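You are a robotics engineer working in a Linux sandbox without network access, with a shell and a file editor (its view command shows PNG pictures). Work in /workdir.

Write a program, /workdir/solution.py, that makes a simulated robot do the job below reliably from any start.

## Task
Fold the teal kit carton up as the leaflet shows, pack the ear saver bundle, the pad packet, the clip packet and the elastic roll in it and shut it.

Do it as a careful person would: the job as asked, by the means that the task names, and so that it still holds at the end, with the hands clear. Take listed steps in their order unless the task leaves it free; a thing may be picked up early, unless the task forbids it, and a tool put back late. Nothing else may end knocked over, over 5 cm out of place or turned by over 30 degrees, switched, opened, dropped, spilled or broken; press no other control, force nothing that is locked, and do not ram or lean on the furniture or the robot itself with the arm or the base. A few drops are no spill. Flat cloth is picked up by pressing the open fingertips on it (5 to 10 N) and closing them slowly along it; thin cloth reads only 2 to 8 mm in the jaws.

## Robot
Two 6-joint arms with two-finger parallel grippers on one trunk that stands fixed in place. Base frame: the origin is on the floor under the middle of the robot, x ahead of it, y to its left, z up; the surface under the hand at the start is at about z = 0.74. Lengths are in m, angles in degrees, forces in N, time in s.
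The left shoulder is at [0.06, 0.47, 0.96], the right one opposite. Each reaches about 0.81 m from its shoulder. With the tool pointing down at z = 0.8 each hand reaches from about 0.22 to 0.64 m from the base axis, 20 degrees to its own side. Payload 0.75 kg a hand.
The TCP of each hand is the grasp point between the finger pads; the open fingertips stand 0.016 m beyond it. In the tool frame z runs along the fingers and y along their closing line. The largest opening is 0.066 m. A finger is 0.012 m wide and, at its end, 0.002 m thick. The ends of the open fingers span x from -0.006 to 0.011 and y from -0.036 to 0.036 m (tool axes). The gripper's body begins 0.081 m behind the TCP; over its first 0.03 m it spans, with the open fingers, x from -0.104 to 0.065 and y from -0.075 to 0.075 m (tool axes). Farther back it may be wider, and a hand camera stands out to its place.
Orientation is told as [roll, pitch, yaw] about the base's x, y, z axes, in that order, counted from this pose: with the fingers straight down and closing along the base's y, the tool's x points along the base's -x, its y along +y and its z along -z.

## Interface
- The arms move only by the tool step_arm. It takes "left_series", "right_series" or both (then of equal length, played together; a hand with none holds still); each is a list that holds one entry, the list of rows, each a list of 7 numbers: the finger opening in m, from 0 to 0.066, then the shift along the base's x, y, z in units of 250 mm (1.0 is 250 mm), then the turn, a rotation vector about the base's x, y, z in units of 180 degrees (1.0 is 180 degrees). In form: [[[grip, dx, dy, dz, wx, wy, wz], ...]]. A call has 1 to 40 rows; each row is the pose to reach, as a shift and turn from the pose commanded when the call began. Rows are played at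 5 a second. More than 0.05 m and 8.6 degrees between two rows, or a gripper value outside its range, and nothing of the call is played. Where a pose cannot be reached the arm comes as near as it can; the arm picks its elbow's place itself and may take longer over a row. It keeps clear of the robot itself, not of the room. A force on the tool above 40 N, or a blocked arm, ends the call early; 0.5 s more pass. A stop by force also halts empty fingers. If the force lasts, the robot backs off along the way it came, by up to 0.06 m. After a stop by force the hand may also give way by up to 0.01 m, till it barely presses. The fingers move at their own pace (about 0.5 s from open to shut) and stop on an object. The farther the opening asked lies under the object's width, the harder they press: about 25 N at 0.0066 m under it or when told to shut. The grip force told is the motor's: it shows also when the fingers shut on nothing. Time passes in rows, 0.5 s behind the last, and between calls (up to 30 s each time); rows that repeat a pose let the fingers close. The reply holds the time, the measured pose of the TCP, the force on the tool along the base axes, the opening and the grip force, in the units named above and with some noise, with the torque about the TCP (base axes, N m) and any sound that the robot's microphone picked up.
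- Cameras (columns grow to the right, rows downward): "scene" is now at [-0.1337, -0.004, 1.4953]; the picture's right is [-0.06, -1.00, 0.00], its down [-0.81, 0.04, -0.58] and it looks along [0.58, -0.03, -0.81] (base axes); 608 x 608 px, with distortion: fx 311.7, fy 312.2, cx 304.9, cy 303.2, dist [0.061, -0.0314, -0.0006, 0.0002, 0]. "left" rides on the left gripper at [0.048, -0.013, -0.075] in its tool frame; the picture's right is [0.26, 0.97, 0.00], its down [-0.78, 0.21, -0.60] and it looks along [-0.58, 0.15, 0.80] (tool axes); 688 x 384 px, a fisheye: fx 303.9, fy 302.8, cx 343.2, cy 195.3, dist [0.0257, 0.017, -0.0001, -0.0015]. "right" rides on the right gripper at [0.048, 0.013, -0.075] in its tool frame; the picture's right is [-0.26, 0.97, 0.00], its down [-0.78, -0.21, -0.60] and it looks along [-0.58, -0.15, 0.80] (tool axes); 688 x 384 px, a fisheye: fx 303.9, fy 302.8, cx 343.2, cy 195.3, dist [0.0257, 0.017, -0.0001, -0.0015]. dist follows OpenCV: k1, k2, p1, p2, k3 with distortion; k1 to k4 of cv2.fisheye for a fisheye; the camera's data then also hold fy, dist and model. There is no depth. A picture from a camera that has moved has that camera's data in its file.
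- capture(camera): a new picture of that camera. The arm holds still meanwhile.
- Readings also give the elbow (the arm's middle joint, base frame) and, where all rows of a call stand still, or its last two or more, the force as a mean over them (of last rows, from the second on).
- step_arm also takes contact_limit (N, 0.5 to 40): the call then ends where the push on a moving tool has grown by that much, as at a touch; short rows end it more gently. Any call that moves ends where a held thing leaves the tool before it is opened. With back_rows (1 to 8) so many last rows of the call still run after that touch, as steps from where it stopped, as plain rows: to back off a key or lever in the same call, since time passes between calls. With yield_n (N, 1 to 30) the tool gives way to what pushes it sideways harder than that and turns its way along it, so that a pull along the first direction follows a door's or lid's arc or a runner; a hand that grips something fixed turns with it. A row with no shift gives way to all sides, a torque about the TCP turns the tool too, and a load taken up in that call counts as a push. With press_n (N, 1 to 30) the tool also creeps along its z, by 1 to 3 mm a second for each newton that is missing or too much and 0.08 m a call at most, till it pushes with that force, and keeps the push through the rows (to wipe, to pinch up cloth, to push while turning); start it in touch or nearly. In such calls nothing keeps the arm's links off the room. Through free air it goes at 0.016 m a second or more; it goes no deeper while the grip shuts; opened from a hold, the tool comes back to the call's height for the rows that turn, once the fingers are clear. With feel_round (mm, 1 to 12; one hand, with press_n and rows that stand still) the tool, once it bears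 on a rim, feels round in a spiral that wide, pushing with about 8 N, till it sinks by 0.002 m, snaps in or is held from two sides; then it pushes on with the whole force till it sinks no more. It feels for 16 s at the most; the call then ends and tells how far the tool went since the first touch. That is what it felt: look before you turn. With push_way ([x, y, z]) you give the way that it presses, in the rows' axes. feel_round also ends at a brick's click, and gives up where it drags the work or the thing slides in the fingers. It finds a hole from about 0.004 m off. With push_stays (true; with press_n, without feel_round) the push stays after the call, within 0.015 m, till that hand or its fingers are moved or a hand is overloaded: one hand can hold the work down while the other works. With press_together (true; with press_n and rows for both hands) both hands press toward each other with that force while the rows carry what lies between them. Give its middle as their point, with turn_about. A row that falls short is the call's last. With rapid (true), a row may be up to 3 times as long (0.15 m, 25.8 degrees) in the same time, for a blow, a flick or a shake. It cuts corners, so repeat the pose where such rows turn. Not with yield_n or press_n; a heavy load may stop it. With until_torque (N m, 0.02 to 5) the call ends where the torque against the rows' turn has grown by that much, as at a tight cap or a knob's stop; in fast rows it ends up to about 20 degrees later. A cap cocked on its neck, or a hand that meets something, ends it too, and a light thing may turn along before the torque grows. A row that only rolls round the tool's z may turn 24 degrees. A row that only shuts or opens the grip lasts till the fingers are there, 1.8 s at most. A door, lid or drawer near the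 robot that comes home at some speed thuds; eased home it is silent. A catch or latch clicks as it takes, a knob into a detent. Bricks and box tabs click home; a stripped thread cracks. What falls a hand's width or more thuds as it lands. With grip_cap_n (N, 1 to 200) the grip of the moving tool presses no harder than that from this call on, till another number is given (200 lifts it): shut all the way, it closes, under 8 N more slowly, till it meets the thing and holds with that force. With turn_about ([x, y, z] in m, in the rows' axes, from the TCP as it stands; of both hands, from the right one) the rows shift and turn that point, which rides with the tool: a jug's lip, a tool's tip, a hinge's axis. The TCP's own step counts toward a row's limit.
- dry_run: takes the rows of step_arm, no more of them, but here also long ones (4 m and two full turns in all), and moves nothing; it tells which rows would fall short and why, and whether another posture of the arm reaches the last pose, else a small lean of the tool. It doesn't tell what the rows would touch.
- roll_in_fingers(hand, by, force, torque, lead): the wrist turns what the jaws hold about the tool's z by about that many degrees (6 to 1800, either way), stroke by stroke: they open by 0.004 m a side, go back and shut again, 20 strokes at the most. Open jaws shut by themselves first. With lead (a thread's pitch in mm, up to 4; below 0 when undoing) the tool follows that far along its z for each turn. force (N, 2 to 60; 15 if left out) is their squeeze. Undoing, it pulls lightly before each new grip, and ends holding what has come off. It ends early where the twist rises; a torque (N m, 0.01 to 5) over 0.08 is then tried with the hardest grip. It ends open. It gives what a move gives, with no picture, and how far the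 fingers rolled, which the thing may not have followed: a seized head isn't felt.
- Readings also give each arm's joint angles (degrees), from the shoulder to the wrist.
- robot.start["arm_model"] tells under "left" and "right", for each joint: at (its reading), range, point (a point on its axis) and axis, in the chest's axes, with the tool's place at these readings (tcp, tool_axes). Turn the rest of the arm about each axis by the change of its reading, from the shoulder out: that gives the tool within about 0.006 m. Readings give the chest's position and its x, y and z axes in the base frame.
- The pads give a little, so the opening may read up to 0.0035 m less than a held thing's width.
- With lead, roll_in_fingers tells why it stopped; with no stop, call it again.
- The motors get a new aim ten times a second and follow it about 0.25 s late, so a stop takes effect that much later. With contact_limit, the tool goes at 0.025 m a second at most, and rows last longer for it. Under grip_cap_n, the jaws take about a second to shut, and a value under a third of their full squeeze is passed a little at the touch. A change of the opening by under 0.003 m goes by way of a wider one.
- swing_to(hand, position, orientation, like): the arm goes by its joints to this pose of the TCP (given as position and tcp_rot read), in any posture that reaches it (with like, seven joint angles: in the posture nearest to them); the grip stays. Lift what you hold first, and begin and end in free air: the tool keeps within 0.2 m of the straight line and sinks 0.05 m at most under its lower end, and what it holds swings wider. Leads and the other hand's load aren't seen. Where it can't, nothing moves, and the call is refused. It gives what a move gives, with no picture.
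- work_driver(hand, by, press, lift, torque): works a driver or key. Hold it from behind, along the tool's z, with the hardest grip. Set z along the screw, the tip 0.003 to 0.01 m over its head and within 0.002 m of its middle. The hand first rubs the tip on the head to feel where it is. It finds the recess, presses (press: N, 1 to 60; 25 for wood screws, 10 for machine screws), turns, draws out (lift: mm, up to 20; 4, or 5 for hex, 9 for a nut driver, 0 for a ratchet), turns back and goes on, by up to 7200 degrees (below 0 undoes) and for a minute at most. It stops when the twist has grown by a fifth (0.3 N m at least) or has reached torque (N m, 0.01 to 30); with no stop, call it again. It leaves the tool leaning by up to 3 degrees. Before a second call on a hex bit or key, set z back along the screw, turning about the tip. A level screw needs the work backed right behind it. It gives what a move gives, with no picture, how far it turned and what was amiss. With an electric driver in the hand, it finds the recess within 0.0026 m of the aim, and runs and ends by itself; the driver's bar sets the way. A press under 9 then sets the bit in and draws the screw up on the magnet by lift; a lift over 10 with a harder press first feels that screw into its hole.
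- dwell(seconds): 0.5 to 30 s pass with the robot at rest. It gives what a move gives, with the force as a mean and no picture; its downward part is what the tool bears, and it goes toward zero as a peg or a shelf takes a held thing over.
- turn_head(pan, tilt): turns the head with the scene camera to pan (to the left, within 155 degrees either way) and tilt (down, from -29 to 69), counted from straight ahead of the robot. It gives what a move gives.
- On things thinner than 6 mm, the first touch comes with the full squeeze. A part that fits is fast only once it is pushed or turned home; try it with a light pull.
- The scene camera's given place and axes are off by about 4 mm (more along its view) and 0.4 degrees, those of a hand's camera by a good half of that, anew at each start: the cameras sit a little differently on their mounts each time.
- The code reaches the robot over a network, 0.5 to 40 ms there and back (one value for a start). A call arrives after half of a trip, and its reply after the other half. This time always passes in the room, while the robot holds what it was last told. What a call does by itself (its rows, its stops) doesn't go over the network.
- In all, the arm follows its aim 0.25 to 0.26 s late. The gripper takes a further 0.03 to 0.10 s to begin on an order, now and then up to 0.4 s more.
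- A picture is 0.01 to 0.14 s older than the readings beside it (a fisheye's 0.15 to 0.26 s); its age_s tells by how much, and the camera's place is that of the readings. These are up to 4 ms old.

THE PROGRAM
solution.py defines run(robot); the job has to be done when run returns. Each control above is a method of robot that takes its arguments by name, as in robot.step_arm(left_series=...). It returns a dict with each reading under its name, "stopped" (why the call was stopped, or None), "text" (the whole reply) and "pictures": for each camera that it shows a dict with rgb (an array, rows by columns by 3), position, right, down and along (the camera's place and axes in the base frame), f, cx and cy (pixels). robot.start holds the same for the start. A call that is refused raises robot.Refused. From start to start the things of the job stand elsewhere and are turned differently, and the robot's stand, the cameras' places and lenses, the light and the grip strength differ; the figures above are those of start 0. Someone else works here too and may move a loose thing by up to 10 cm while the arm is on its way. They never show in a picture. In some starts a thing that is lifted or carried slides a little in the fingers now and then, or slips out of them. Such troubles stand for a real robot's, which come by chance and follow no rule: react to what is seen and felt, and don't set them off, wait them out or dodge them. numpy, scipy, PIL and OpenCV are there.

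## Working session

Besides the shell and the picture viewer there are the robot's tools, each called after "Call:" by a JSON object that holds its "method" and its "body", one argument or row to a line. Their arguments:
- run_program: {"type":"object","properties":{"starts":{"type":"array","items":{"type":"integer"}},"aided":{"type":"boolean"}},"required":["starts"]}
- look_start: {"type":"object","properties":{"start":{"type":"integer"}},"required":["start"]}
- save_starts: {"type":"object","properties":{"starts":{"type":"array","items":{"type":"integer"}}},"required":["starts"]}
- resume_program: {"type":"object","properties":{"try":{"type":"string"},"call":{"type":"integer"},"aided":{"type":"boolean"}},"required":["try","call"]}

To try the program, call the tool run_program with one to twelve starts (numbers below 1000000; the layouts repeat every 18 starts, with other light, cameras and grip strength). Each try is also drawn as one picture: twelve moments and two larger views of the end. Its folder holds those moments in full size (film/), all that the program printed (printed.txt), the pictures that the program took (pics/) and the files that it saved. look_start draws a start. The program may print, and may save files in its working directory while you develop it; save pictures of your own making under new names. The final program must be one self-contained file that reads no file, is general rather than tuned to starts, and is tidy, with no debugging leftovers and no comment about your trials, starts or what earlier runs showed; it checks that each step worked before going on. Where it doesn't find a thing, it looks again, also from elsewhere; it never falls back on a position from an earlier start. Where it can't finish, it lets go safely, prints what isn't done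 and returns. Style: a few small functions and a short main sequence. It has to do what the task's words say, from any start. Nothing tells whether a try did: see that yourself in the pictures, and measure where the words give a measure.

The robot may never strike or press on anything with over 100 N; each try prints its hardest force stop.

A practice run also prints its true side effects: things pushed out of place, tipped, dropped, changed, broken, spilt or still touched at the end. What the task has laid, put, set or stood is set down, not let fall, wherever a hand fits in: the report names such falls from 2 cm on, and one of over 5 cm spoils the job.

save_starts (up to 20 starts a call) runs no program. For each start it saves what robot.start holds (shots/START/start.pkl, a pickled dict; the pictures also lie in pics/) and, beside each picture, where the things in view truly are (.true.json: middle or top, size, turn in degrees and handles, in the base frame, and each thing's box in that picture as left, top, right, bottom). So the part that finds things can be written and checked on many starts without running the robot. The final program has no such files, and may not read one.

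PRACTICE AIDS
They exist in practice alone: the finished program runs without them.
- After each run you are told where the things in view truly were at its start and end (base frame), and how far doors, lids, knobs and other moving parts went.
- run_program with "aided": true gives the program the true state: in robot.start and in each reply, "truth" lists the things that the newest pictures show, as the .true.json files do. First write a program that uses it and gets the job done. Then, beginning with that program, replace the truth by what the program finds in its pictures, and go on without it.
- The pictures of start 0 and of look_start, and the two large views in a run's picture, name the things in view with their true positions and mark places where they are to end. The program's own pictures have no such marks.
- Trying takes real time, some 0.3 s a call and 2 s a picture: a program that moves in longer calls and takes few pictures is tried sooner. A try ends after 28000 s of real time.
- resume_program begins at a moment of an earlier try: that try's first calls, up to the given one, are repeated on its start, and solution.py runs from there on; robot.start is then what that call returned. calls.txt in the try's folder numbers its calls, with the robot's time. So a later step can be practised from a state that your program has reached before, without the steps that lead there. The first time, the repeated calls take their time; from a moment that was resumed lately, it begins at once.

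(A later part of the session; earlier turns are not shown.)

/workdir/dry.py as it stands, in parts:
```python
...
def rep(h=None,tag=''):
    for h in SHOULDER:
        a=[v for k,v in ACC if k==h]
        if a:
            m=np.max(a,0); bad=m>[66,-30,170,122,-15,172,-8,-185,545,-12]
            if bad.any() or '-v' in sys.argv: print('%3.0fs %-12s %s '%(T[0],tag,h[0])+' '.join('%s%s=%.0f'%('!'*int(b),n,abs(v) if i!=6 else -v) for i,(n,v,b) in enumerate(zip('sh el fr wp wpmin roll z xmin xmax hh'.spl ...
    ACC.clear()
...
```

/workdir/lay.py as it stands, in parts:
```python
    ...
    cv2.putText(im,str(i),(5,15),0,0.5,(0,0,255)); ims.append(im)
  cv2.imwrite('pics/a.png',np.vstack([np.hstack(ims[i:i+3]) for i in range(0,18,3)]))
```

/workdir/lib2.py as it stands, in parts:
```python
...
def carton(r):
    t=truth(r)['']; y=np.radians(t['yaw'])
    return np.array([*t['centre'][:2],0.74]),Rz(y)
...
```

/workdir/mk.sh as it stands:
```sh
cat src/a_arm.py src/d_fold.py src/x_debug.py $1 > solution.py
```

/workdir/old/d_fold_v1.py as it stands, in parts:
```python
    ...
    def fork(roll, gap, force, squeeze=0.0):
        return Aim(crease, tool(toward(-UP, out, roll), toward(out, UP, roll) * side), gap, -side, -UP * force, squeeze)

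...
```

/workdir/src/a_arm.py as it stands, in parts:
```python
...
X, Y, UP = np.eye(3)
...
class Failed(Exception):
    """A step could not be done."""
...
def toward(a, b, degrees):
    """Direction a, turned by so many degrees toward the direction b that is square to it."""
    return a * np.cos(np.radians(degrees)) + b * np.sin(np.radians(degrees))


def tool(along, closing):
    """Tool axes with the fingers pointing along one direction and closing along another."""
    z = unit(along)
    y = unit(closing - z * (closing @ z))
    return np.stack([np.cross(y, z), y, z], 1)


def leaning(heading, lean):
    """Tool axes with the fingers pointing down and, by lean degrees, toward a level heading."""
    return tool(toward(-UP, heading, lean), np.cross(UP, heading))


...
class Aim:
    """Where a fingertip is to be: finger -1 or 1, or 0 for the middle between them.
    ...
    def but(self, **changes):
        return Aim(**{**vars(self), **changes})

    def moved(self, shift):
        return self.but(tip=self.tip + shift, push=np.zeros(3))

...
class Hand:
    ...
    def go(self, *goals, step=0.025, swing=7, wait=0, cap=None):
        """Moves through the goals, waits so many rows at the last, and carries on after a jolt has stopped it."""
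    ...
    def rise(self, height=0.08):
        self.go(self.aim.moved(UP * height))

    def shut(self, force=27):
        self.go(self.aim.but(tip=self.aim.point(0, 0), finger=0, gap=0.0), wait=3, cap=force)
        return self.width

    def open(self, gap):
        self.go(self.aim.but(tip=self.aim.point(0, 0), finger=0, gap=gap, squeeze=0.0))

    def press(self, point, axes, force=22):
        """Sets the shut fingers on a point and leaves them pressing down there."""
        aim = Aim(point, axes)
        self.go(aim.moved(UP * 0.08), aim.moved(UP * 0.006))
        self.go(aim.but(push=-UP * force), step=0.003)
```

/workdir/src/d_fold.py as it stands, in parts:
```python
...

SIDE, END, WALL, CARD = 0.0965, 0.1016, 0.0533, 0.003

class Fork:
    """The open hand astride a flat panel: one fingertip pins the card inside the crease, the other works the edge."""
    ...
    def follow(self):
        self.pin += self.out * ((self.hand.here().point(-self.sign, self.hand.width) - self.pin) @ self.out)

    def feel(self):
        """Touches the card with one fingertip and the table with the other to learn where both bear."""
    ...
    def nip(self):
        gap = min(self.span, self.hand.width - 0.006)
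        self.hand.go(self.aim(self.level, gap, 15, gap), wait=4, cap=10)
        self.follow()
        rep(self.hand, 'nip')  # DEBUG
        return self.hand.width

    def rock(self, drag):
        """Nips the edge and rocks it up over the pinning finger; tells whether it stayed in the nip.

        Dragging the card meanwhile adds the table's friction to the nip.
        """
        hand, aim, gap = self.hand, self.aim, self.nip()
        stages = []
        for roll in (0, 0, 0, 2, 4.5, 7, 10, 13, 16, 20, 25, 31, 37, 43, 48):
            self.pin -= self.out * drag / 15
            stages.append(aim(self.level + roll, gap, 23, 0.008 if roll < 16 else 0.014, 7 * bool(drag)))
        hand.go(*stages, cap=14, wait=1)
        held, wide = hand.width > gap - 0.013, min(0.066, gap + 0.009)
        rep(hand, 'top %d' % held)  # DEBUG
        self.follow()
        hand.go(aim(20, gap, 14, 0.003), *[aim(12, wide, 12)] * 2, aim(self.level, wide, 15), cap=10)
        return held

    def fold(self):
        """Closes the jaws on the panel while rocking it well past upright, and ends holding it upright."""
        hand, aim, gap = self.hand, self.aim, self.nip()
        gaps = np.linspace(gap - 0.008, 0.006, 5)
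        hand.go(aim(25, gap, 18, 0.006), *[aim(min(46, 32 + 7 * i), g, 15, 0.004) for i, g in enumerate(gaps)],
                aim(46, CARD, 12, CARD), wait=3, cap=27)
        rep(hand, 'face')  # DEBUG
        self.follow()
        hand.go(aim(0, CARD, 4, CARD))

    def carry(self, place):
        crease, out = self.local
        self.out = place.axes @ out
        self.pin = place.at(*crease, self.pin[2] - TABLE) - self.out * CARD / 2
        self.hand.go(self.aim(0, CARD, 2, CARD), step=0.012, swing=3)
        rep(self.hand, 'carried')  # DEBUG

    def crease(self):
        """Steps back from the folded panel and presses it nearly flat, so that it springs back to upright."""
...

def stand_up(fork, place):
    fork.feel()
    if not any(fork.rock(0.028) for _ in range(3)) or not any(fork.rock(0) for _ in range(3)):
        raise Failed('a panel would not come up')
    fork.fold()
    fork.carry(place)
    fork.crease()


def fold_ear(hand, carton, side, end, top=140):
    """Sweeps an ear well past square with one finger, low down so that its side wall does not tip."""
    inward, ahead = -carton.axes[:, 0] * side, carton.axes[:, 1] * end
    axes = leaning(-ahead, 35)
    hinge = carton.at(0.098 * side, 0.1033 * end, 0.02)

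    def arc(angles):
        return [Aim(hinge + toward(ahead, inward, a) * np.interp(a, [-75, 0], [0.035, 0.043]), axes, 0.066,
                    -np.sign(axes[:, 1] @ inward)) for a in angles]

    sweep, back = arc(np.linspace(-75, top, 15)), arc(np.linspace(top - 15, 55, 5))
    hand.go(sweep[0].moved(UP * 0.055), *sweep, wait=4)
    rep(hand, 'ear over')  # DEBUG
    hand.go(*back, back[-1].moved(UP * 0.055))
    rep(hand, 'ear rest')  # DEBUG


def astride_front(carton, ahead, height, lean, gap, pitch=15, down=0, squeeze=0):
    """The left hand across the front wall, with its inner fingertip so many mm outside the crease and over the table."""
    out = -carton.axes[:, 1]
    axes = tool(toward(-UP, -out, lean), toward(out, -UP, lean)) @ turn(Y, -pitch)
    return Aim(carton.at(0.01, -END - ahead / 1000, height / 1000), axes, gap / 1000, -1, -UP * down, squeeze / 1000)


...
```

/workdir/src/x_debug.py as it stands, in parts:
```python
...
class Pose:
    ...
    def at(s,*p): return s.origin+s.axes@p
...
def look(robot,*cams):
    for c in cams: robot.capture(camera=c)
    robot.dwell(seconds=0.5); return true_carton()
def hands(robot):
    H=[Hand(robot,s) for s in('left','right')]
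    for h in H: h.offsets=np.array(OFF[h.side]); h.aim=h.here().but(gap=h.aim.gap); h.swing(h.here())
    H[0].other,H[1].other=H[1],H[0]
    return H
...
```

View /workdir/pics/t.png

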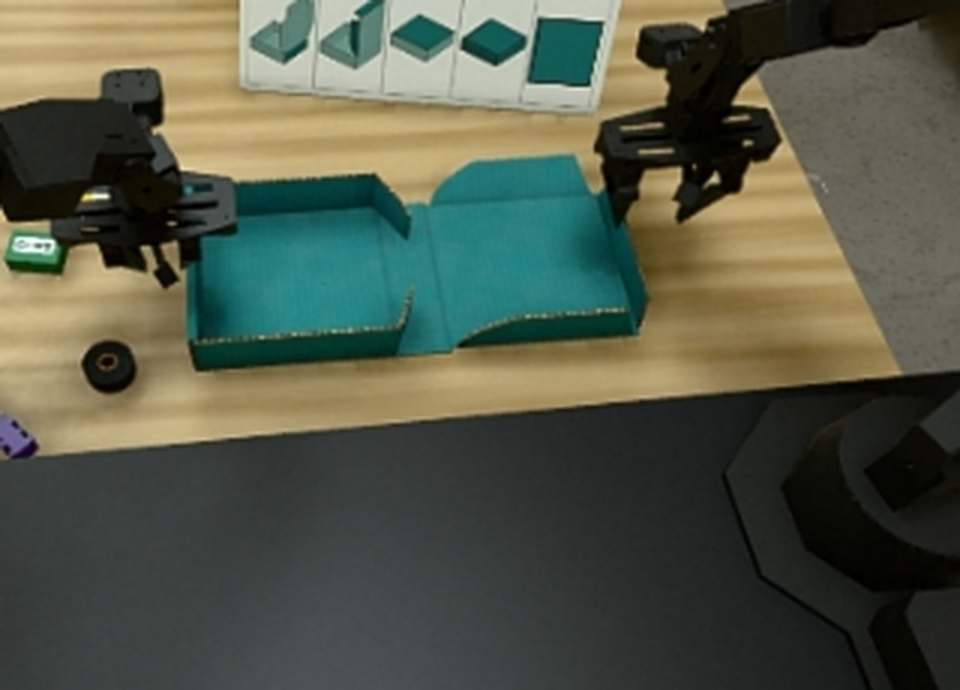

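```bash
cd /workdir && cp src/d_fold.py old/d_fold_v2.py && python3 - <<'E'
s=open('src/d_fold.py').read()
a=s.index('    def rock(self, drag):'); b=s.index('    def carry(self')
s=s[:a]+'''    def rock(self, drag):
        """Rocks the nipped edge up over the pinning finger and lets it spring back.

        Dragging the card meanwhile adds the table's friction to the nip, which an unbroken crease needs.
        """
        hand, aim, gap = self.hand, self.aim, self.hand.width
        stages = []
        for roll in (0, 0, 0, 2, 4.5, 7, 10, 13, 16, 20) if drag else (7, 14, 20):
            self.pin -= self.out * drag / 10
            stages.append(aim(self.level + roll, gap, 21 if drag else 15, 0.008, 7 if drag else 0))
        hand.go(*stages, aim(self.level + 48, gap, 16, 0.014), cap=14)
        rep(hand, 'top')  # DEBUG
        self.follow()
        gap, wide = hand.width, min(0.066, hand.width + 0.016)
        hand.go(aim(20, gap, 14, 0.003), *[aim(12, wide, 12)] * 2, aim(self.level, wide, 15), cap=10)

    def fold(self):
        """Closes the jaws on the half-raised panel while rocking it past upright; tells whether they now hold it."""
        hand, aim = self.hand, self.aim
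        first, *gaps = np.linspace(0.74 * self.width, 0.006, 6)
        hand.go(*[aim(self.level, first, 14, 0.003)] * 3, aim(25, first, 15, 0.006),
                *[aim(min(46, 32 + 7 * i), gap, 14, 0.004) for i, gap in enumerate(gaps)],
                aim(46, CARD, 12, CARD), wait=3, cap=27)
        rep(hand, 'face')  # DEBUG
        self.follow()
        hand.go(aim(0, CARD, 4, CARD))
        return 0.001 < hand.width < 0.005

'''+s[b:]
a=s.index('def stand_up'); b=s.index('def astride_front')
s=s[:a]+'''def stand_up(fork, place):
    fork.feel()
    raised = 0
    for _ in range(6):
        gap = fork.nip()
        flat = gap > fork.width
        fork.rock(0.022 if flat else 0)
        raised += 0 if flat else 2 if gap < 0.8 * fork.width else 1
        if raised >= 2:
            break
    if not fork.fold():
        raise Failed('a panel would not come up')
    fork.carry(place)
    fork.crease()


def fold_ear(hand, carton, side, end, skip=0):
    """Sweeps an ear round with one finger and pinches it against its side wall, so that it springs back to square."""
    inward, ahead = -carton.axes[:, 0] * side, carton.axes[:, 1] * end
    axes = leaning(-ahead, 35)
    hinge = carton.at(SIDE * side, 0.0983 * end, 0.02)
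    path = [Aim(hinge + (inward * across + ahead * along) / 1000, axes, gap / 1000, np.sign(axes[:, 1] @ inward))
            for across, along, gap in [(-36, 22, 0), (-22, 38, 0), (-8, 45, 14), (6, 46, 28), (19, 42, 42), (31, 33, 54),
                                       (39, 20, 62), (43, 5, 62), (41, -10, 56), (35, -22, 44), (26, -27, 31),
                                       (16, -28, 19), (7, -28, 9)]][skip:]
    hand.go(path[0].moved(UP * 0.06), *path, path[-1].but(squeeze=0.004), wait=4, cap=27)
    rep(hand, 'ear over')  # DEBUG
    hand.go(*path[:-8:-1], path[-7].moved(UP * 0.06))
    rep(hand, 'ear rest')  # DEBUG


'''+s[b:]
s+='''

def on_lid(carton, swing, along, inside=0.0):
    """A point of the lid, and its inward normal, when back wall and lid together have swung by so many degrees."""
    back = carton.axes[:, 1]
    hinge = carton.at(0, END, CARD / 2) + toward(back, UP, np.interp(swing, [0, 60, 120, 160], [0, 42, 72, 88])) * WALL
    normal = toward(UP, -back, swing)
    return hinge + toward(back, UP, swing) * along + normal * inside, normal


def lift_lid(hand, carton):
    """Takes the lid by its flap and lifts it far enough for a finger to get under it."""
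    def grip(swing, gap, out=0.0):
        tip, normal = on_lid(carton, swing, LID, 0.016 + out)
        return Aim(tip, tool(-normal, -carton.axes[:, 1]), gap)

    hand.go(grip(0, 0.04, 0.06), grip(0, 0.04))
    hand.shut(12)
    rep(hand, 'flap held')  # DEBUG
    hand.go(*[grip(swing, 0) for swing in (10, 20)]); rep(hand, 'lid 20')  # DEBUG
    hand.go(*[grip(swing, 0) for swing in (30, 42)], wait=2)
    rep(hand, 'lid lifted')  # DEBUG
    hand.go(grip(30, 0), grip(20, 0), *[grip(20, 0.04)] * 3, grip(20, 0.04, 0.05))
    rep(hand, 'lid rest')  # DEBUG


def behind_lid(carton, swing, along=0.145, off=0.0, force=0):
    tip, normal = on_lid(carton, swing, along, -0.006 - off)
    return Aim(tip, leaning(-carton.axes[:, 1], np.interp(swing, [100, 170], [50, 20])), push=normal * force)
'''
s=s.replace('SIDE, END, WALL, CARD = 0.0965, 0.1016, 0.0533, 0.003','SIDE, END, WALL, LID, CARD = 0.0965, 0.1016, 0.0533, 0.193, 0.003')
open('src/d_fold.py','w').write(s)
E
cat > m2.py <<'E'
def main(robot):
    left,right=hands(robot); c=look(robot,'right')
    stand_up(Fork(right,c,(-0.092,0.235),-X,0.0448),Pose(0.38,-0.06,180)); c=look(robot,'right')
    left.press(c.at(0,-0.045,CARD),tool(toward(-UP,c.axes[:,1],15),-c.axes[:,1])); rep(left,'hold')
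    for side in (-1,1): fold_ear(right,c,side,1,3)
    c=look(robot,'right')
    lift_lid(right,c); c=look(robot,'scene')
    right.go(behind_lid(c,20,0.25,-0.08),behind_lid(c,14,0.25,0.02),behind_lid(c,14,0.17,0.02)); rep(right,'under')
    for s in (40,60,80,95):
        right.go(behind_lid(c,s-10,0.16),behind_lid(c,s,0.16)); rep(right,'swing %d'%s)
    c=look(robot,'scene')
    right.go(*[behind_lid(c,s) for s in (80,65,50,35)]); rep(right,'rest'); c=look(robot,'scene')
E
sh mk.sh m2.py && python3 dry.py .395 -.043 179
```

```text
time 111
```

Call:
{"method": "resume_program", "body": {
  "try": "045_start7",
  "call": 257,
  "aided": true
}}

```text
start 7: the program ran to its end; ended at 670 s after 52 calls; force stops 2, the hardest at 40 N; side effects: kit box is still touched; picture: runs/046_start7/film.png
truly, at the start (base frame, m): teal kit carton middle [0.392, -0.112, 0.741], turned 157.0 degrees; ear saver bundle middle [0.268, 0.258, 0.75], turned 41.0 degrees; teal kit carton inside top [0.392, -0.113, 0.743], turned 157.0 degrees; pad packet middle [0.545, 0.148, 0.751], turned -6.0 degrees; clip packet middle [0.456, 0.219, 0.751], turned -101.0 degrees; elastic roll middle [0.308, 0.144, 0.75], turned 180.0 degrees; teal kit carton right side middle [0.279, -0.064, 0.741], turned to 0.0 degrees (shut 90.0, open 0.0); teal kit carton right front ear middle [0.329, 0.054, 0.741], turned to -0.0 degrees (shut 90.0, open 0.0); shield visor middle [0.499, 0.49, 0.82], turned -93.0 degrees; wide pad middle [0.245, 0.38, 0.749], turned -85.0 degrees; teal kit carton front wall middle [0.442, 0.006, 0.741], turned to -0.0 degrees (shut 90.0, open 0.0); chin guard middle [0.391, 0.49, 0.747], turned -88.0 degrees; teal kit carton right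 back ear middle [0.229, -0.182, 0.741], turned to 0.0 degrees (shut 90.0, open 0.0); teal kit carton wall top middle [0.454, 0.034, 0.741], turned to -0.0 degrees (shut 90.0, open 0.0); wide pad middle [0.245, 0.45, 0.749], turned -88.0 degrees; teal kit carton inner wall middle [0.465, 0.061, 0.741], turned to 0.0 degrees (shut 90.0, open 0.0)
truly, at the end (base frame, m): teal kit carton middle [0.378, -0.063, 0.741], turned 179.0 degrees; ear saver bundle middle [0.268, 0.258, 0.75], turned 41.0 degrees; teal kit carton inside top [0.378, -0.065, 0.743], turned 179.0 degrees; pad packet middle [0.545, 0.148, 0.751], turned -6.0 degrees; clip packet middle [0.456, 0.219, 0.751], turned -101.0 degrees; elastic roll middle [0.308, 0.144, 0.75], turned 180.0 degrees; teal kit carton inner wall middle [0.379, 0.032, 0.769], turned to 93.7 degrees (shut 90.0, open 0.0); teal kit carton front wall middle [0.379, 0.039, 0.768], turned to 89.5 degrees (shut 90.0, open 0.0); teal kit carton wall top middle [0.379, 0.036, 0.795], turned to 85.5 degrees (shut 90.0, open 0.0); teal kit carton lid flap middle [0.374, -0.408, 0.78], turned to 91.5 degrees (shut 90.0, open 0.0); teal kit carton lid middle [0.375, -0.314, 0.752], turned to -1.5 degrees (shut 90.0, open 0.0); teal kit carton right side middle [0.282, -0.062, 0.768], turned to 91.0 degrees (shut 90.0, open 0.0); teal kit carton left side middle [0.474, -0.064, 0.768], turned to 91.2 degrees (shut 90.0, open 0.0); teal kit carton right lid wing middle [0.284, -0.315, 0.773], turned to 92.1 degrees (shut 90.0, open 0.0); teal kit carton left lid wing middle [0.467, -0.317, 0.773], turned to 91.0 degrees (shut 90.0, open 0.0); teal kit carton right back ear middle [0.31, -0.158, 0.767], turned to 94.4 degrees (shut 90.0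, open 0.0)
truly, parts that move: teal kit carton right side turns from 90 (shut) to 0 (open) degrees: 0 at the start, 0 to 91 on the way, 91 at the end; teal kit carton right front ear turns from 90 (shut) to 0 (open) degrees: -0 at the start, -0 to -0 on the way, -0 at the end; teal kit carton front wall turns from 90 (shut) to 0 (open) degrees: -0 at the start, -0 to 89.7 on the way, 89.5 at the end; teal kit carton right back ear turns from 90 (shut) to 0 (open) degrees: 0 at the start, 0 to 172 on the way, 94.4 at the end; teal kit carton wall top turns from 90 (shut) to 0 (open) degrees: -0 at the start, -0 to 86.9 on the way, 85.5 at the end; teal kit carton inner wall turns from 90 (shut) to 0 (open) degrees: 0 at the start, 0 to 93.7 on the way, 93.7 at the end; teal kit carton left lid wing turns from 90 (shut) to 0 (open) degrees: 0.2 at the start, 0.1 to 156.8 on the way, 91 at the end; teal kit carton lid turns from 90 (shut) to 0 (open) degrees: 0 at the start, -2.7 to 14.2 on the way, -1.5 at the end
```

```bash
cd /workdir && cat $(ls -d runs/*|tail -1)/out.txt
```

```text
table 0.7405 card 0.7430 level -2.9
9 nip r e-4,-1,0 F-1,0,13 g46.3/5 llw=36 wt=86 fw=90 iw=93 lbe=59 lf=91 rs=90 rlw=92 C398,-43,742/179/0
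10 top r e-5,-1,-3 F-1,1,12 g31.2/3 llw=98 C375,-44,742/179/0
STOP 12 stopped in row 3 (right hand): the held thing left the tool; the commanded pose 
16 nip r e-5,-1,0 F4,0,16 g28.3/3 llw=50 ls=90 C371,-42,742/178/0
17 top r e-3,-1,-3 F3,1,8 g13.7/0 llw=115 C372,-45,742/178/0
19 face r e2,-2,1 F7,2,11 g2.4/18 llw=130 C375,-47,742/178/0
21 carried r e1,1,2 F1,1,1 g1.9/30 llw=90 C380,-64,741/180/0
23 pinned r e-1,-1,0 F7,3,12 g66.0/0 llw=70 C381,-64,742/180/0
24 over r e1,-2,2 F2,-1,12 g8.6/18 llw=157 rbe=69 C378,-65,742/179/0
25 rest r e-0,0,-1 F4,2,-2 g59.8/0 llw=91 C375,-64,742/179/0
29 hold l e-2,3,1 F8,-11,22 g0.0/22 lfe=90 C375,-64,741/179/0
30 ear over r e-2,-2,-1 F-6,-4,0 g6.2/4 lbe=172 C374,-64,741/178/0
31 ear rest r e1,1,0 F6,3,-2 g61.4/0 lbe=94 
32 ear over r e3,-3,-2 F6,2,0 g6.0/4 rbe=172 C378,-63,741/179/0
33 ear rest r e0,1,-0 F0,2,-2 g62.4/0 rbe=94 
37 flap held r e1,1,0 F3,1,0 g2.4/13 lf=89 
38 lid 20 r e-0,0,-0 F-5,-2,-4 g2.4/13 l=9 
39 lid lifted r e-1,-1,-1 F-6,-7,-4 g2.4/13 l=14 
40 lid rest r e-0,0,-0 F0,0,-1 g40.3/0 l=-2 
43 under r e0,-2,-1 F2,-5,-2 g0.0/23 lf=131 
44 swing 40 r e0,-0,-1 F5,-2,-3 g0.0/22 lf=92 
45 swing 60 r e2,0,0 F4,-2,-0 g0.0/23 
46 swing 80 r e-1,0,1 F-2,0,-0 g0.0/22 bw=5 
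47 swing 95 r e-0,-1,-1 F-1,-1,-4 g0.0/23 
50 rest r e-1,-0,-1 F-6,-0,-2 g0.0/22 
```

```bash
cd /workdir && python3 - <<'E'
s=open('src/d_fold.py').read()
a=s.index('def lift_lid'); b=s.index('def behind_lid')
s=s[:a]+'''def raise_back_wall(hand, carton):
    """Takes the lid by its near wing and swings it upright, drawn taut so that only the back wall's crease bends."""
    back = carton.axes[:, 1]

    def grip(swing, gap=0.0):
        way = toward(back, UP, swing)
        tip = carton.at(WING, END, CARD / 2) + way * (WALL + 0.115) + toward(UP, -back, swing) * 0.017
        return Aim(tip, leaning(-back, 35 - 0.8 * swing), gap, push=way * (0 if gap else 2))

    hand.go(grip(0, 0.04).moved(UP * 0.06), grip(0, 0.04))
    hand.shut(14)
    rep(hand, 'wing held')  # DEBUG
    hand.go(*[grip(swing) for swing in range(10, 91, 10)], wait=20)
    rep(hand, 'lid lifted')  # DEBUG
    free = grip(48, 0.03)
    hand.go(*[grip(swing) for swing in (80, 70, 60, 48)], free, free, free.moved(-free.axes[:, 2] * 0.06))
    rep(hand, 'lid rest')  # DEBUG


'''+s[b:]
s=s.replace('SIDE, END, WALL, LID, CARD = 0.0965, 0.1016, 0.0533, 0.193, 0.003','SIDE, END, WALL, WING, LID, CARD = 0.0965, 0.1016, 0.0533, 0.092, 0.193, 0.003')
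s=s.replace('[0, 60, 120, 160], [0, 42, 72, 88]','[45, 120, 160], [45, 82, 89]')
open('src/d_fold.py','w').write(s)
E
cat > m2.py <<'E'
def main(robot):
    left,right=hands(robot); left.rise(0.07); c=look(robot,'right')
    left.press(c.at(-0.045,-0.04,CARD),tool(toward(-UP,c.axes[:,1],15),-c.axes[:,1])); rep(left,'hold')
    raise_back_wall(right,c)
    right.go(Aim(c.at(0.09,0.25,0.27),leaning(Y,10)),Aim(c.at(0,0.36,0.24),leaning(Y,30)),behind_lid(c,45,0.22,0.07)); rep(right,'behind')
    left.rise(0.08); c=look(robot,'scene')
    g=astride_front(c,-22,20,0,36); left.go(g.moved(UP*0.06),g); left.shut(); rep(left,'front')
    for s in (60,80,100,115):
        right.go(behind_lid(c,s-12,0.16),behind_lid(c,s,0.16)); rep(right,'swing %d'%s)
    look(robot,'scene'); rep(right)
    left.open(0.036); left.go(left.aim.moved(UP*0.05),left.aim.moved(UP*0.06+Y*0.12))
    for s in (125,135,145,155,165,172,180):
        right.go(behind_lid(c,s,0.16),step=0.01); rep(right,'swing %d'%s)
        if s in (135,165,180): look(robot,'scene','left'); rep(right)
    right.rise(); look(robot,'scene'); rep(right)
E
sh mk.sh m2.py && python3 dry.py .378 -.063 179; sed -n 288,293p runs/046_start7/calls.txt | cut -c1-80
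```

```text
time 60
288 626.2 s step_arm
289 632.3 s step_arm
290 635.2 s step_arm
291 635.3 s capture
292 636.3 s dwell
293 640.7 s step_arm
```

Call:
{"method": "resume_program", "body": {
  "try": "046_start7",
  "call": 290,
  "aided": true
}}

```text
start 7: the program ran to its end; ended at 702 s after 44 calls; force stops 0; side effects: none; picture: runs/047_start7/film.png
truly, at the start (base frame, m): teal kit carton middle [0.392, -0.112, 0.741], turned 157.0 degrees; ear saver bundle middle [0.268, 0.258, 0.75], turned 41.0 degrees; teal kit carton inside top [0.392, -0.113, 0.743], turned 157.0 degrees; pad packet middle [0.545, 0.148, 0.751], turned -6.0 degrees; clip packet middle [0.456, 0.219, 0.751], turned -101.0 degrees; elastic roll middle [0.308, 0.144, 0.75], turned 180.0 degrees; teal kit carton right side middle [0.279, -0.064, 0.741], turned to 0.0 degrees (shut 90.0, open 0.0); teal kit carton right front ear middle [0.329, 0.054, 0.741], turned to -0.0 degrees (shut 90.0, open 0.0); shield visor middle [0.499, 0.49, 0.82], turned -93.0 degrees; wide pad middle [0.245, 0.38, 0.749], turned -85.0 degrees; teal kit carton front wall middle [0.442, 0.006, 0.741], turned to -0.0 degrees (shut 90.0, open 0.0); chin guard middle [0.391, 0.49, 0.747], turned -88.0 degrees; teal kit carton right back ear middle [0.229, -0.182, 0.741], turned to 0.0 degrees (shut 90.0, open 0.0); teal kit carton wall top middle [0.454, 0.034, 0.741], turned to -0.0 degrees (shut 90.0, open 0.0); wide pad middle [0.245, 0.45, 0.749], turned -88.0 degrees; teal kit carton inner wall middle [0.465, 0.061, 0.741], turned to 0.0 degrees (shut 90.0, open 0.0)
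truly, at the end (base frame, m): teal kit carton middle [0.374, -0.058, 0.741], turned 180.0 degrees; ear saver bundle middle [0.268, 0.258, 0.75], turned 41.0 degrees; teal kit carton inside top [0.374, -0.06, 0.743], turned 180.0 degrees; pad packet middle [0.545, 0.148, 0.751], turned -6.0 degrees; clip packet middle [0.456, 0.219, 0.751], turned -101.0 degrees; elastic roll middle [0.308, 0.144, 0.75], turned 180.0 degrees; teal kit carton wall top middle [0.375, 0.04, 0.795], turned to 84.8 degrees (shut 90.0, open 0.0); teal kit carton front wall middle [0.375, 0.044, 0.768], turned to 89.5 degrees (shut 90.0, open 0.0); teal kit carton inner wall middle [0.375, 0.036, 0.769], turned to 94.4 degrees (shut 90.0, open 0.0); teal kit carton left side middle [0.47, -0.059, 0.768], turned to 91.2 degrees (shut 90.0, open 0.0); teal kit carton right side middle [0.278, -0.058, 0.768], turned to 91.0 degrees (shut 90.0, open 0.0); teal kit carton left back ear middle [0.441, -0.155, 0.767], turned to 93.8 degrees (shut 90.0, open 0.0); teal kit carton right back ear middle [0.307, -0.154, 0.767], turned to 94.2 degrees (shut 90.0, open 0.0); teal kit carton back wall middle [0.374, -0.183, 0.755], turned to 31.4 degrees (shut 90.0, open 0.0); wide pad middle [0.245, 0.38, 0.749], turned -85.0 degrees; teal kit carton lid middle [0.373, -0.288, 0.818], turned to -0.8 degrees (shut 90.0, open 0.0)
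truly, parts that move: teal kit carton right side turns from 90 (shut) to 0 (open) degrees: 0 at the start, 0 to 91 on the way, 91 at the end; teal kit carton right front ear turns from 90 (shut) to 0 (open) degrees: -0 at the start, -0 to 89.6 on the way, 89.6 at the end; teal kit carton front wall turns from 90 (shut) to 0 (open) degrees: -0 at the start, -0 to 89.6 on the way, 89.5 at the end; teal kit carton right back ear turns from 90 (shut) to 0 (open) degrees: 0 at the start, 0 to 172 on the way, 94.2 at the end; teal kit carton wall top turns from 90 (shut) to 0 (open) degrees: -0 at the start, -0 to 85.9 on the way, 84.8 at the end; teal kit carton inner wall turns from 90 (shut) to 0 (open) degrees: 0 at the start, 0 to 94.9 on the way, 94.4 at the end; teal kit carton lid flap turns from 90 (shut) to 0 (open) degrees: 91.4 at the start, 91.1 to 91.9 on the way, 91.9 at the end; teal kit carton lid turns from 90 (shut) to 0 (open) degrees: 0 at the start, -2 to 6.8 on the way, -0.8 at the end
```

```bash
cd /workdir && cat $(ls -d runs/*|tail -1)/out.txt; ls $(ls -d runs/*|tail -1)/pics/*.png
```

```text
7 hold l e-1,-0,1 F10,-12,16 g0.0/21 ls=91 iw=94 fw=90 rbe=94 wt=86 rfe=90 lbe=94 rs=91 rlw=92 C378,-63,741/179/0
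9 wing held r e0,1,-0 F3,-1,-1 g2.2/14 rlw=90 lf=91 C377,-62,741/179/0
10 lid lifted r e-1,-2,2 F-4,-6,-3 g2.2/15 l=7 C377,-62,742/179/0
11 lid rest r e-0,-1,-0 F3,2,-0 g30.2/0 bw=26 C377,-62,741/179/0
12 behind r e0,-0,0 F-3,1,-1 g0.0/14 l=-2 llw=91 
17 front l e1,0,-0 F-1,2,1 g8.4/29 C374,-58,742/180/0
18 swing 60 r e1,-1,0 F5,-1,-0 g0.0/14 
19 swing 80 r e-1,0,2 F-7,-1,-0 g0.0/14 
20 swing 100 r e-0,-1,-1 F-2,-1,-1 g0.0/14 
21 swing 115 r e0,-0,-1 F1,-0,-2 g0.0/14 bw=32 
23  r e0,-0,-1 F1,-0,-2 g0.0/14 
26 swing 125 r e-0,-2,-2 F-6,-5,-4 g0.0/14 C374,-58,741/180/0
27 swing 135 r e1,-1,0 F-2,-2,-2 g0.0/13 
30  r e1,-1,0 F-2,-2,-2 g0.0/13 
31 swing 145 r e0,-1,0 F-4,-5,-3 g0.0/14 
32 swing 155 r e-0,-0,0 F-3,-2,-1 g0.0/14 
33 swing 165 r e-1,-1,1 F-9,-9,-2 g0.0/14 
36  r e-1,-1,1 F-9,-9,-2 g0.0/14 
37 swing 172 r e1,-1,1 F-0,-1,-1 g0.0/14 
38 swing 180 r e1,-1,0 F-5,-6,-2 g0.0/14 
41  r e1,-1,0 F-5,-6,-2 g0.0/14 
44  r e-0,-1,1 F-4,-5,-2 g0.0/14 
runs/047_start7/pics/354_right.png
runs/047_start7/pics/365_scene.png
runs/047_start7/pics/373_scene.png
runs/047_start7/pics/379_scene.png
runs/047_start7/pics/380_left.png
runs/047_start7/pics/385_scene.png
runs/047_start7/pics/386_left.png
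runs/047_start7/pics/390_scene.png
runs/047_start7/pics/391_left.png
runs/047_start7/pics/394_scene.png
```

```bash
cd /workdir && sed -i 's/\[45, 120, 160\], \[45, 82, 89\]/[0, 60, 120, 160], [0, 58, 85, 89]/' src/d_fold.py && cat > m2.py <<'E'
def main(robot):
    left,right=hands(robot); left.aim=left.aim.but(squeeze=0.02); c=look(robot,'left')
    right.go(behind_lid(c,25,0.25,0.03),behind_lid(c,22,0.23,0.03),behind_lid(c,22,0.16,0.02),behind_lid(c,35,0.16),behind_lid(c,50,0.16)); rep(right,'behind')
    for s in (80,100,115):
        right.go(behind_lid(c,s-12,0.16),behind_lid(c,s,0.16)); rep(right,'swing %d'%s)
    look(robot,'scene'); rep(right)
    left.open(0.036); left.go(left.aim.moved(UP*0.05),Aim(c.at(0,-0.17,0.07),leaning(-Y,50)))
    for s in (125,135,145,155,165,172,180):
        right.go(behind_lid(c,s,0.16),step=0.01); rep(right,'swing %d'%s)
        if s in (135,165,180): look(robot,'scene','left'); rep(right)
    right.rise(); look(robot,'scene'); rep(right)
E
sh mk.sh m2.py && python3 dry.py .374 -.058 180
```

```text
time 30
```

Call:
{"method": "resume_program", "body": {
  "try": "047_start7",
  "call": 307,
  "aided": true
}}

```text
start 7: the program ran to its end; ended at 708 s after 31 calls; force stops 0; side effects: kit box lid is still touched; picture: runs/048_start7/film.png
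truly, at the start (base frame, m): teal kit carton middle [0.392, -0.112, 0.741], turned 157.0 degrees; ear saver bundle middle [0.268, 0.258, 0.75], turned 41.0 degrees; teal kit carton inside top [0.392, -0.113, 0.743], turned 157.0 degrees; pad packet middle [0.545, 0.148, 0.751], turned -6.0 degrees; clip packet middle [0.456, 0.219, 0.751], turned -101.0 degrees; elastic roll middle [0.308, 0.144, 0.75], turned 180.0 degrees; teal kit carton right side middle [0.279, -0.064, 0.741], turned to 0.0 degrees (shut 90.0, open 0.0); teal kit carton right front ear middle [0.329, 0.054, 0.741], turned to -0.0 degrees (shut 90.0, open 0.0); shield visor middle [0.499, 0.49, 0.82], turned -93.0 degrees; wide pad middle [0.245, 0.38, 0.749], turned -85.0 degrees; teal kit carton front wall middle [0.442, 0.006, 0.741], turned to -0.0 degrees (shut 90.0, open 0.0); chin guard middle [0.391, 0.49, 0.747], turned -88.0 degrees; teal kit carton right back ear middle [0.229, -0.182, 0.741], turned to 0.0 degrees (shut 90.0, open 0.0); teal kit carton wall top middle [0.454, 0.034, 0.741], turned to -0.0 degrees (shut 90.0, open 0.0); wide pad middle [0.245, 0.45, 0.749], turned -88.0 degrees; teal kit carton inner wall middle [0.465, 0.061, 0.741], turned to 0.0 degrees (shut 90.0, open 0.0)
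truly, at the end (base frame, m): teal kit carton middle [0.372, 0.112, 0.745], turned -173.0 degrees; ear saver bundle middle [0.268, 0.258, 0.75], turned 41.0 degrees; teal kit carton inside top [0.372, 0.111, 0.747], turned -173.0 degrees; pad packet middle [0.545, 0.148, 0.751], turned -6.0 degrees; clip packet middle [0.461, 0.255, 0.751], turned -102.0 degrees; elastic roll middle [0.293, 0.231, 0.75], turned 171.0 degrees; teal kit carton lid middle [0.386, 0.005, 0.898], turned to 10.9 degrees (shut 90.0, open 0.0); teal kit carton right lid wing middle [0.292, 0.014, 0.901], turned to 89.8 degrees (shut 90.0, open 0.0); teal kit carton wall top middle [0.359, 0.212, 0.795], turned to 84.7 degrees (shut 90.0, open 0.0); teal kit carton inner wall middle [0.36, 0.207, 0.769], turned to 94.5 degrees (shut 90.0, open 0.0); teal kit carton left side middle [0.467, 0.125, 0.772], turned to 91.2 degrees (shut 90.0, open 0.0); teal kit carton lid flap middle [0.383, 0.029, 0.993], turned to 92.2 degrees (shut 90.0, open 0.0); teal kit carton front wall middle [0.359, 0.214, 0.768], turned to 89.5 degrees (shut 90.0, open 0.0); teal kit carton left lid wing middle [0.474, 0.038, 0.901], turned to 90.9 degrees (shut 90.0, open 0.0); teal kit carton right side middle [0.276, 0.101, 0.772], turned to 91.0 degrees (shut 90.0, open 0.0); teal kit carton back wall middle [0.385, 0.007, 0.775], turned to 78.4 degrees (shut 90.0, open 0.0)
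truly, parts that move: teal kit carton right side turns from 90 (shut) to 0 (open) degrees: 0 at the start, 0 to 91 on the way, 91 at the end; teal kit carton right front ear turns from 90 (shut) to 0 (open) degrees: -0 at the start, -0 to -0 on the way, -0 at the end; teal kit carton front wall turns from 90 (shut) to 0 (open) degrees: -0 at the start, -0 to 89.7 on the way, 89.5 at the end; teal kit carton right back ear turns from 90 (shut) to 0 (open) degrees: 0 at the start, 0 to 94.7 on the way, 94.7 at the end; teal kit carton wall top turns from 90 (shut) to 0 (open) degrees: -0 at the start, -0 to 85.6 on the way, 84.7 at the end; teal kit carton inner wall turns from 90 (shut) to 0 (open) degrees: 0 at the start, 0 to 94.9 on the way, 94.5 at the end; teal kit carton left side turns from 90 (shut) to 0 (open) degrees: 91.2 at the start, 91.2 to 91.2 on the way, 91.2 at the end; teal kit carton back wall turns from 90 (shut) to 0 (open) degrees: 0 at the start, 0 to 90.6 on the way, 78.4 at the end
```

```bash
cd /workdir && D=$(ls -d runs/*|tail -1); cat $D/out.txt; cat > sc.py <<'E'
import sys,glob,cv2,numpy as np
"""python3 sc.py run|- cam cols x0 y0 x1 y1 scale [first last]: montage of a run's pictures"""
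d=sorted(glob.glob('runs/*'))[-1] if sys.argv[1]=='-' else glob.glob('runs/'+sys.argv[1]+'*')[0]
cam=sys.argv[2]; cols,x0,y0,x1,y1=map(int,sys.argv[3:8]); s=float(sys.argv[8])
F=sorted(glob.glob(d+'/film/*.png' if cam=='film' else d+'/pics/*_%s.png'%cam))
if len(sys.argv)>9: F=F[int(sys.argv[9]):int(sys.argv[10]) or None]
I=[]
for f in F:
    im=cv2.imread(f)
    if cam in('left','right'): im=im[::-1,::-1]
    im=cv2.resize((((im[y0:y1,x0:x1]/255.)**.7)*255).astype('uint8'),None,fx=s,fy=s,interpolation=cv2.INTER_CUBIC if s>1 else cv2.INTER_AREA); cv2.putText(im,f.split('/')[-1][:-4],(5,15),0,0.5,(0,0,255),1); I.append(im)
while len(I)%cols: I.append(I[0]*0)
cv2.imwrite('pics/a.png',np.vstack([np.hstack(I[i:i+cols]) for i in range(0,len(I),cols)]))
E
python3 sc.py - scene 3 220 170 450 380 1.7
```

```text
5 behind r e-1,-1,-0 F-3,0,-2 g0.0/14 iw=95 fw=90 wt=86 lf=91 llw=91 rlw=90 rs=91 ls=91 rbe=94 C374,-58,742/180/0
6 swing 80 r e0,-0,-0 F0,-1,-2 g0.0/14 l=5 bw=72 
7 swing 100 r e1,-2,-1 F-0,-0,-2 g0.0/14 l=7 bw=88 
8 swing 115 r e1,-2,-1 F2,-2,-1 g0.0/14 l=20 bw=91 C374,-58,742/179/0
10  r e1,-2,-1 F2,-2,-1 g0.0/14 
13 swing 125 r e2,-1,-1 F-3,-3,-2 g0.0/13 l=12 bw=82 C376,26,741/184/0
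14 swing 135 r e1,-2,0 F-6,-6,-3 g0.0/14 bw=87 C378,31,741/185/0
17  r e1,-2,0 F-6,-6,-3 g0.0/14 C378,31,742/185/0
18 swing 145 r e1,-2,1 F-0,-2,-1 g0.0/13 l=14 bw=91 C376,44,741/186/0
19 swing 155 r e0,-1,0 F-6,-7,-3 g0.0/14 l=12 bw=84 C373,84,741/189/0
20 swing 165 r e2,-1,5 F1,-1,2 g0.0/14 bw=83 lbe=93 C370,101,741/189/0
23  r e2,-1,5 F1,-1,2 g0.0/14 
24 swing 172 r e6,5,24 F1,-1,13 g0.0/14 l=4 bw=91 C371,103,741/189/0
25 swing 180 r e11,9,46 F-14,-19,23 g0.0/14 l=2 C374,109,741/188/0
28  r e11,9,46 F-14,-19,23 g0.0/14 C374,110,741/188/0
31  r e2,-2,-1 F-0,-3,0 g0.0/14 l=11 bw=78 C372,112,745/187/2
```

View /workdir/pics/a.png

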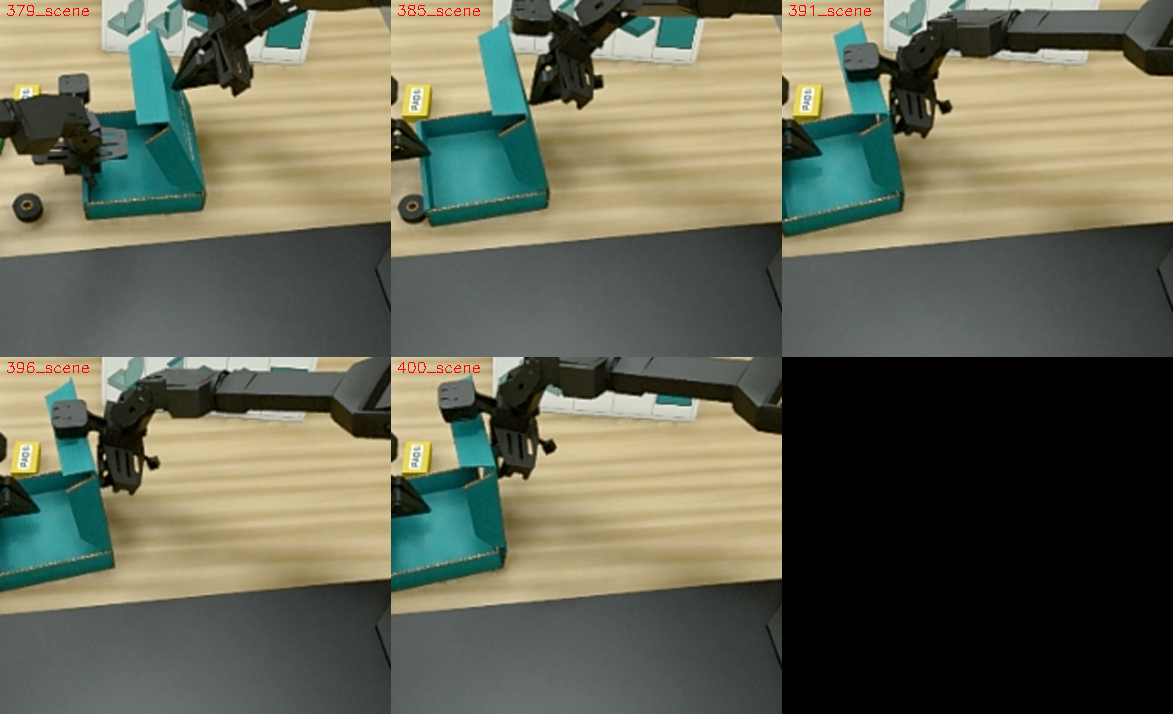

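```bash
cd /workdir && python3 - <<'E'
s=open('src/d_fold.py').read()
a=s.index('def on_lid')
s=s[:a]+'''def on_lid(carton, wall, lid, across, along, inside):
    """A point of the lid when the back wall and the lid are folded by so many degrees."""
    back = carton.axes[:, 1]
    hinge = carton.at(across, END, CARD / 2) + toward(back, UP, wall) * WALL
    return hinge + toward(back, UP, wall + lid) * along + toward(UP, -back, wall + lid) * inside


def raise_back_wall(hand, carton):
    """Takes the lid by its near wing, breaks the lid's crease and swings the back wall upright."""
    def grip(wall, lid, gap=0.0):
        return Aim(on_lid(carton, wall, lid, WING, 0.115, 0.017), leaning(-carton.axes[:, 1], 35 - 0.8 * (wall + lid)), gap)

    hand.go(grip(0, 0, 0.04).moved(UP * 0.06), grip(0, 0, 0.04))
    hand.shut(14)
    rep(hand, 'wing held')  # DEBUG
    hand.go(grip(15, 10), grip(22, 25), grip(24, 40), grip(25, 55), grip(25, 68), wait=3)
    rep(hand, 'lid broken')  # DEBUG
    hand.go(grip(40, 53), grip(55, 38), grip(70, 23), grip(90, 3), wait=8)
    rep(hand, 'lid lifted')  # DEBUG
    free = grip(35, 22, 0.03)
    hand.go(grip(70, 10), grip(50, 17), grip(35, 22), free, free, free.moved(-free.axes[:, 2] * 0.06))
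    rep(hand, 'lid rest')  # DEBUG


def behind_lid(carton, swing, along=0.15, off=0.0, force=0):
    wall = np.interp(swing, [0, 55, 140], [0, 33, 90])
    return Aim(on_lid(carton, wall, swing - wall, 0, along, -0.006 - off), leaning(-carton.axes[:, 1], 48), 0.05,
               push=-UP * force)


def before_front(carton, ahead, height):
    return Aim(carton.at(0, -END - ahead / 1000, height / 1000), leaning(carton.axes[:, 1], 55), 0.066)
'''
open('src/d_fold.py','w').write(s)
E
cat > m2.py <<'E'
def main(robot):
    left,right=hands(robot); left.rise(0.07); c=look(robot,'right')
    left.press(c.at(-0.045,-0.04,CARD),tool(toward(-UP,c.axes[:,1],15),-c.axes[:,1])); rep(left,'hold')
    raise_back_wall(right,c)
    right.go(Aim(c.at(0.09,0.22,0.29),leaning(Y,10)),Aim(c.at(0,0.36,0.24),leaning(Y,30)),behind_lid(c,35,0.24,0.02)); rep(right,'behind')
    left.rise(0.08); left.go(before_front(c,40,90),before_front(c,8,35)); c=look(robot,'scene'); rep(left,'stop')
    right.go(behind_lid(c,35))
    for s in (60,85,110,130,145,161):
        right.go(behind_lid(c,s-12),behind_lid(c,s)); rep(right,'swing %d'%s)
    look(robot,'scene','left'); rep(right)
    left.go(before_front(c,14,45),before_front(c,14,84),before_front(c,-12,84),step=0.008); rep(left,'tuck')
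    look(robot,'scene','left'); rep(right)
    right.go(behind_lid(c,169),step=0.006); rep(right,'169')
    left.go(before_front(c,30,84)); rep(left)
    right.go(behind_lid(c,175),step=0.006); rep(right,'175')
    right.go(behind_lid(c,181,force=6),step=0.004,wait=5); rep(right,'shut')
    look(robot,'scene','left'); rep(right)
    right.rise(); look(robot,'scene'); rep(right); robot.dwell(seconds=5); rep(right)
E
sh mk.sh m2.py && python3 dry.py .378 -.063 179
```

```text
time 60
```

Call:
{"method": "resume_program", "body": {
  "try": "046_start7",
  "call": 290,
  "aided": true
}}

```text
start 7: the program ran to its end; ended at 692 s after 34 calls; force stops 3, the hardest at 41 N; side effects: kit box front is still touched; kit box lid is still touched; picture: runs/049_start7/film.png
truly, at the start (base frame, m): teal kit carton middle [0.392, -0.112, 0.741], turned 157.0 degrees; ear saver bundle middle [0.268, 0.258, 0.75], turned 41.0 degrees; teal kit carton inside top [0.392, -0.113, 0.743], turned 157.0 degrees; pad packet middle [0.545, 0.148, 0.751], turned -6.0 degrees; clip packet middle [0.456, 0.219, 0.751], turned -101.0 degrees; elastic roll middle [0.308, 0.144, 0.75], turned 180.0 degrees; teal kit carton right side middle [0.279, -0.064, 0.741], turned to 0.0 degrees (shut 90.0, open 0.0); teal kit carton right front ear middle [0.329, 0.054, 0.741], turned to -0.0 degrees (shut 90.0, open 0.0); shield visor middle [0.499, 0.49, 0.82], turned -93.0 degrees; wide pad middle [0.245, 0.38, 0.749], turned -85.0 degrees; teal kit carton front wall middle [0.442, 0.006, 0.741], turned to -0.0 degrees (shut 90.0, open 0.0); chin guard middle [0.391, 0.49, 0.747], turned -88.0 degrees; teal kit carton right back ear middle [0.229, -0.182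, 0.741], turned to 0.0 degrees (shut 90.0, open 0.0); teal kit carton wall top middle [0.454, 0.034, 0.741], turned to -0.0 degrees (shut 90.0, open 0.0); wide pad middle [0.245, 0.45, 0.749], turned -88.0 degrees; teal kit carton inner wall middle [0.465, 0.061, 0.741], turned to 0.0 degrees (shut 90.0, open 0.0)
truly, at the end (base frame, m): teal kit carton middle [0.393, -0.062, 0.765], turned 180.0 degrees; ear saver bundle middle [0.268, 0.258, 0.75], turned 41.0 degrees; teal kit carton inside top [0.393, -0.064, 0.767], turned 180.0 degrees; pad packet middle [0.545, 0.148, 0.751], turned -6.0 degrees; clip packet middle [0.456, 0.219, 0.751], turned -101.0 degrees; elastic roll middle [0.308, 0.144, 0.75], turned 180.0 degrees; teal kit carton wall top middle [0.393, 0.046, 0.794], turned to 84.9 degrees (shut 90.0, open 0.0); teal kit carton front wall middle [0.393, 0.043, 0.767], turned to 89.5 degrees (shut 90.0, open 0.0); teal kit carton inner wall middle [0.393, 0.036, 0.77], turned to 94.2 degrees (shut 90.0, open 0.0); teal kit carton lid flap middle [0.393, 0.0, 0.947], turned to 85.6 degrees (shut 90.0, open 0.0); teal kit carton lid middle [0.392, -0.09, 0.903], turned to 55.7 degrees (shut 90.0, open 0.0); teal kit carton left lid wing middle [0.486, -0.075, 0.888], turned to 85.1 degrees (shut 90.0, open 0.0); teal kit carton right lid wing middle [0.299, -0.074, 0.888], turned to 85.3 degrees (shut 90.0, open 0.0); teal kit carton right side middle [0.296, -0.055, 0.791], turned to 89.4 degrees (shut 90.0, open 0.0); teal kit carton left side middle [0.489, -0.057, 0.791], turned to 89.4 degrees (shut 90.0, open 0.0); teal kit carton back wall middle [0.392, -0.163, 0.816], turned to 71.8 degrees (shut 90.0, open 0.0)
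truly, parts that move: teal kit carton right side turns from 90 (shut) to 0 (open) degrees: 0 at the start, 0 to 91 on the way, 89.4 at the end; teal kit carton right front ear turns from 90 (shut) to 0 (open) degrees: -0 at the start, -0 to -0 on the way, -0 at the end; teal kit carton front wall turns from 90 (shut) to 0 (open) degrees: -0 at the start, -0 to 90.5 on the way, 89.5 at the end; teal kit carton right back ear turns from 90 (shut) to 0 (open) degrees: 0 at the start, 0 to 94.4 on the way, 94.3 at the end; teal kit carton wall top turns from 90 (shut) to 0 (open) degrees: -0 at the start, -0 to 85.5 on the way, 84.9 at the end; teal kit carton inner wall turns from 90 (shut) to 0 (open) degrees: 0 at the start, 0 to 94.2 on the way, 94.2 at the end; teal kit carton left side turns from 90 (shut) to 0 (open) degrees: 91.2 at the start, 89.2 to 91.2 on the way, 89.4 at the end; teal kit carton back wall turns from 90 (shut) to 0 (open) degrees: 0 at the start, 0 to 71.8 on the way, 71.8 at the end
```

```bash
cd /workdir && D=$(ls -d runs/*|tail -1); cat $D/out.txt; python3 sc.py - scene 3 220 170 450 380 1.7
```

```text
7 hold l e-1,0,1 F13,-16,17 g0.0/21 ls=91 iw=94 fw=90 rbe=94 wt=86 lbe=94 rs=91 rlw=92 C378,-63,741/180/0
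9 wing held r e1,0,0 F2,-1,2 g2.2/15 rlw=90 lf=91 C378,-62,741/180/0
10 lid broken r e-0,-3,0 F-6,-8,-3 g2.2/15 l=70 
11 lid lifted r e-0,-3,-2 F-8,-16,-8 g2.2/15 l=26 lf=87 C378,-61,742/179/0
12 lid rest r e0,-0,0 F2,2,-1 g30.2/0 lf=86 l=29 bw=26 C378,-61,741/179/0
13 behind r e0,-1,-1 F6,-1,-1 g49.7/0 
17 stop l e-0,1,-0 F-4,4,0 g65.8/0 llw=91 C375,-59,742/180/0
19 swing 60 r e0,-1,-0 F-0,1,-0 g49.7/0 bw=30 C375,-59,741/180/0
20 swing 85 r e-1,-1,-1 F-4,-3,-3 g49.7/0 l=42 bw=44 
21 swing 110 r e1,-1,0 F0,-2,-1 g49.7/0 l=52 bw=59 C375,-59,741/179/0
22 swing 130 r e7,-2,22 F-2,-10,15 g50.2/2 l=59 rlw=87 bw=65 C381,-56,751/180/5
STOP 5 stopped in row 3 (right hand): the force on the tool passed its limit at 40 N (t
STOP 5 stopped in row 4 (right hand): the force on the tool passed its limit at 41 N (t
STOP 4 stopped in row 4 (right hand): the force on the tool passed its limit at 40 N (t
FAILED the right arm is blocked
```

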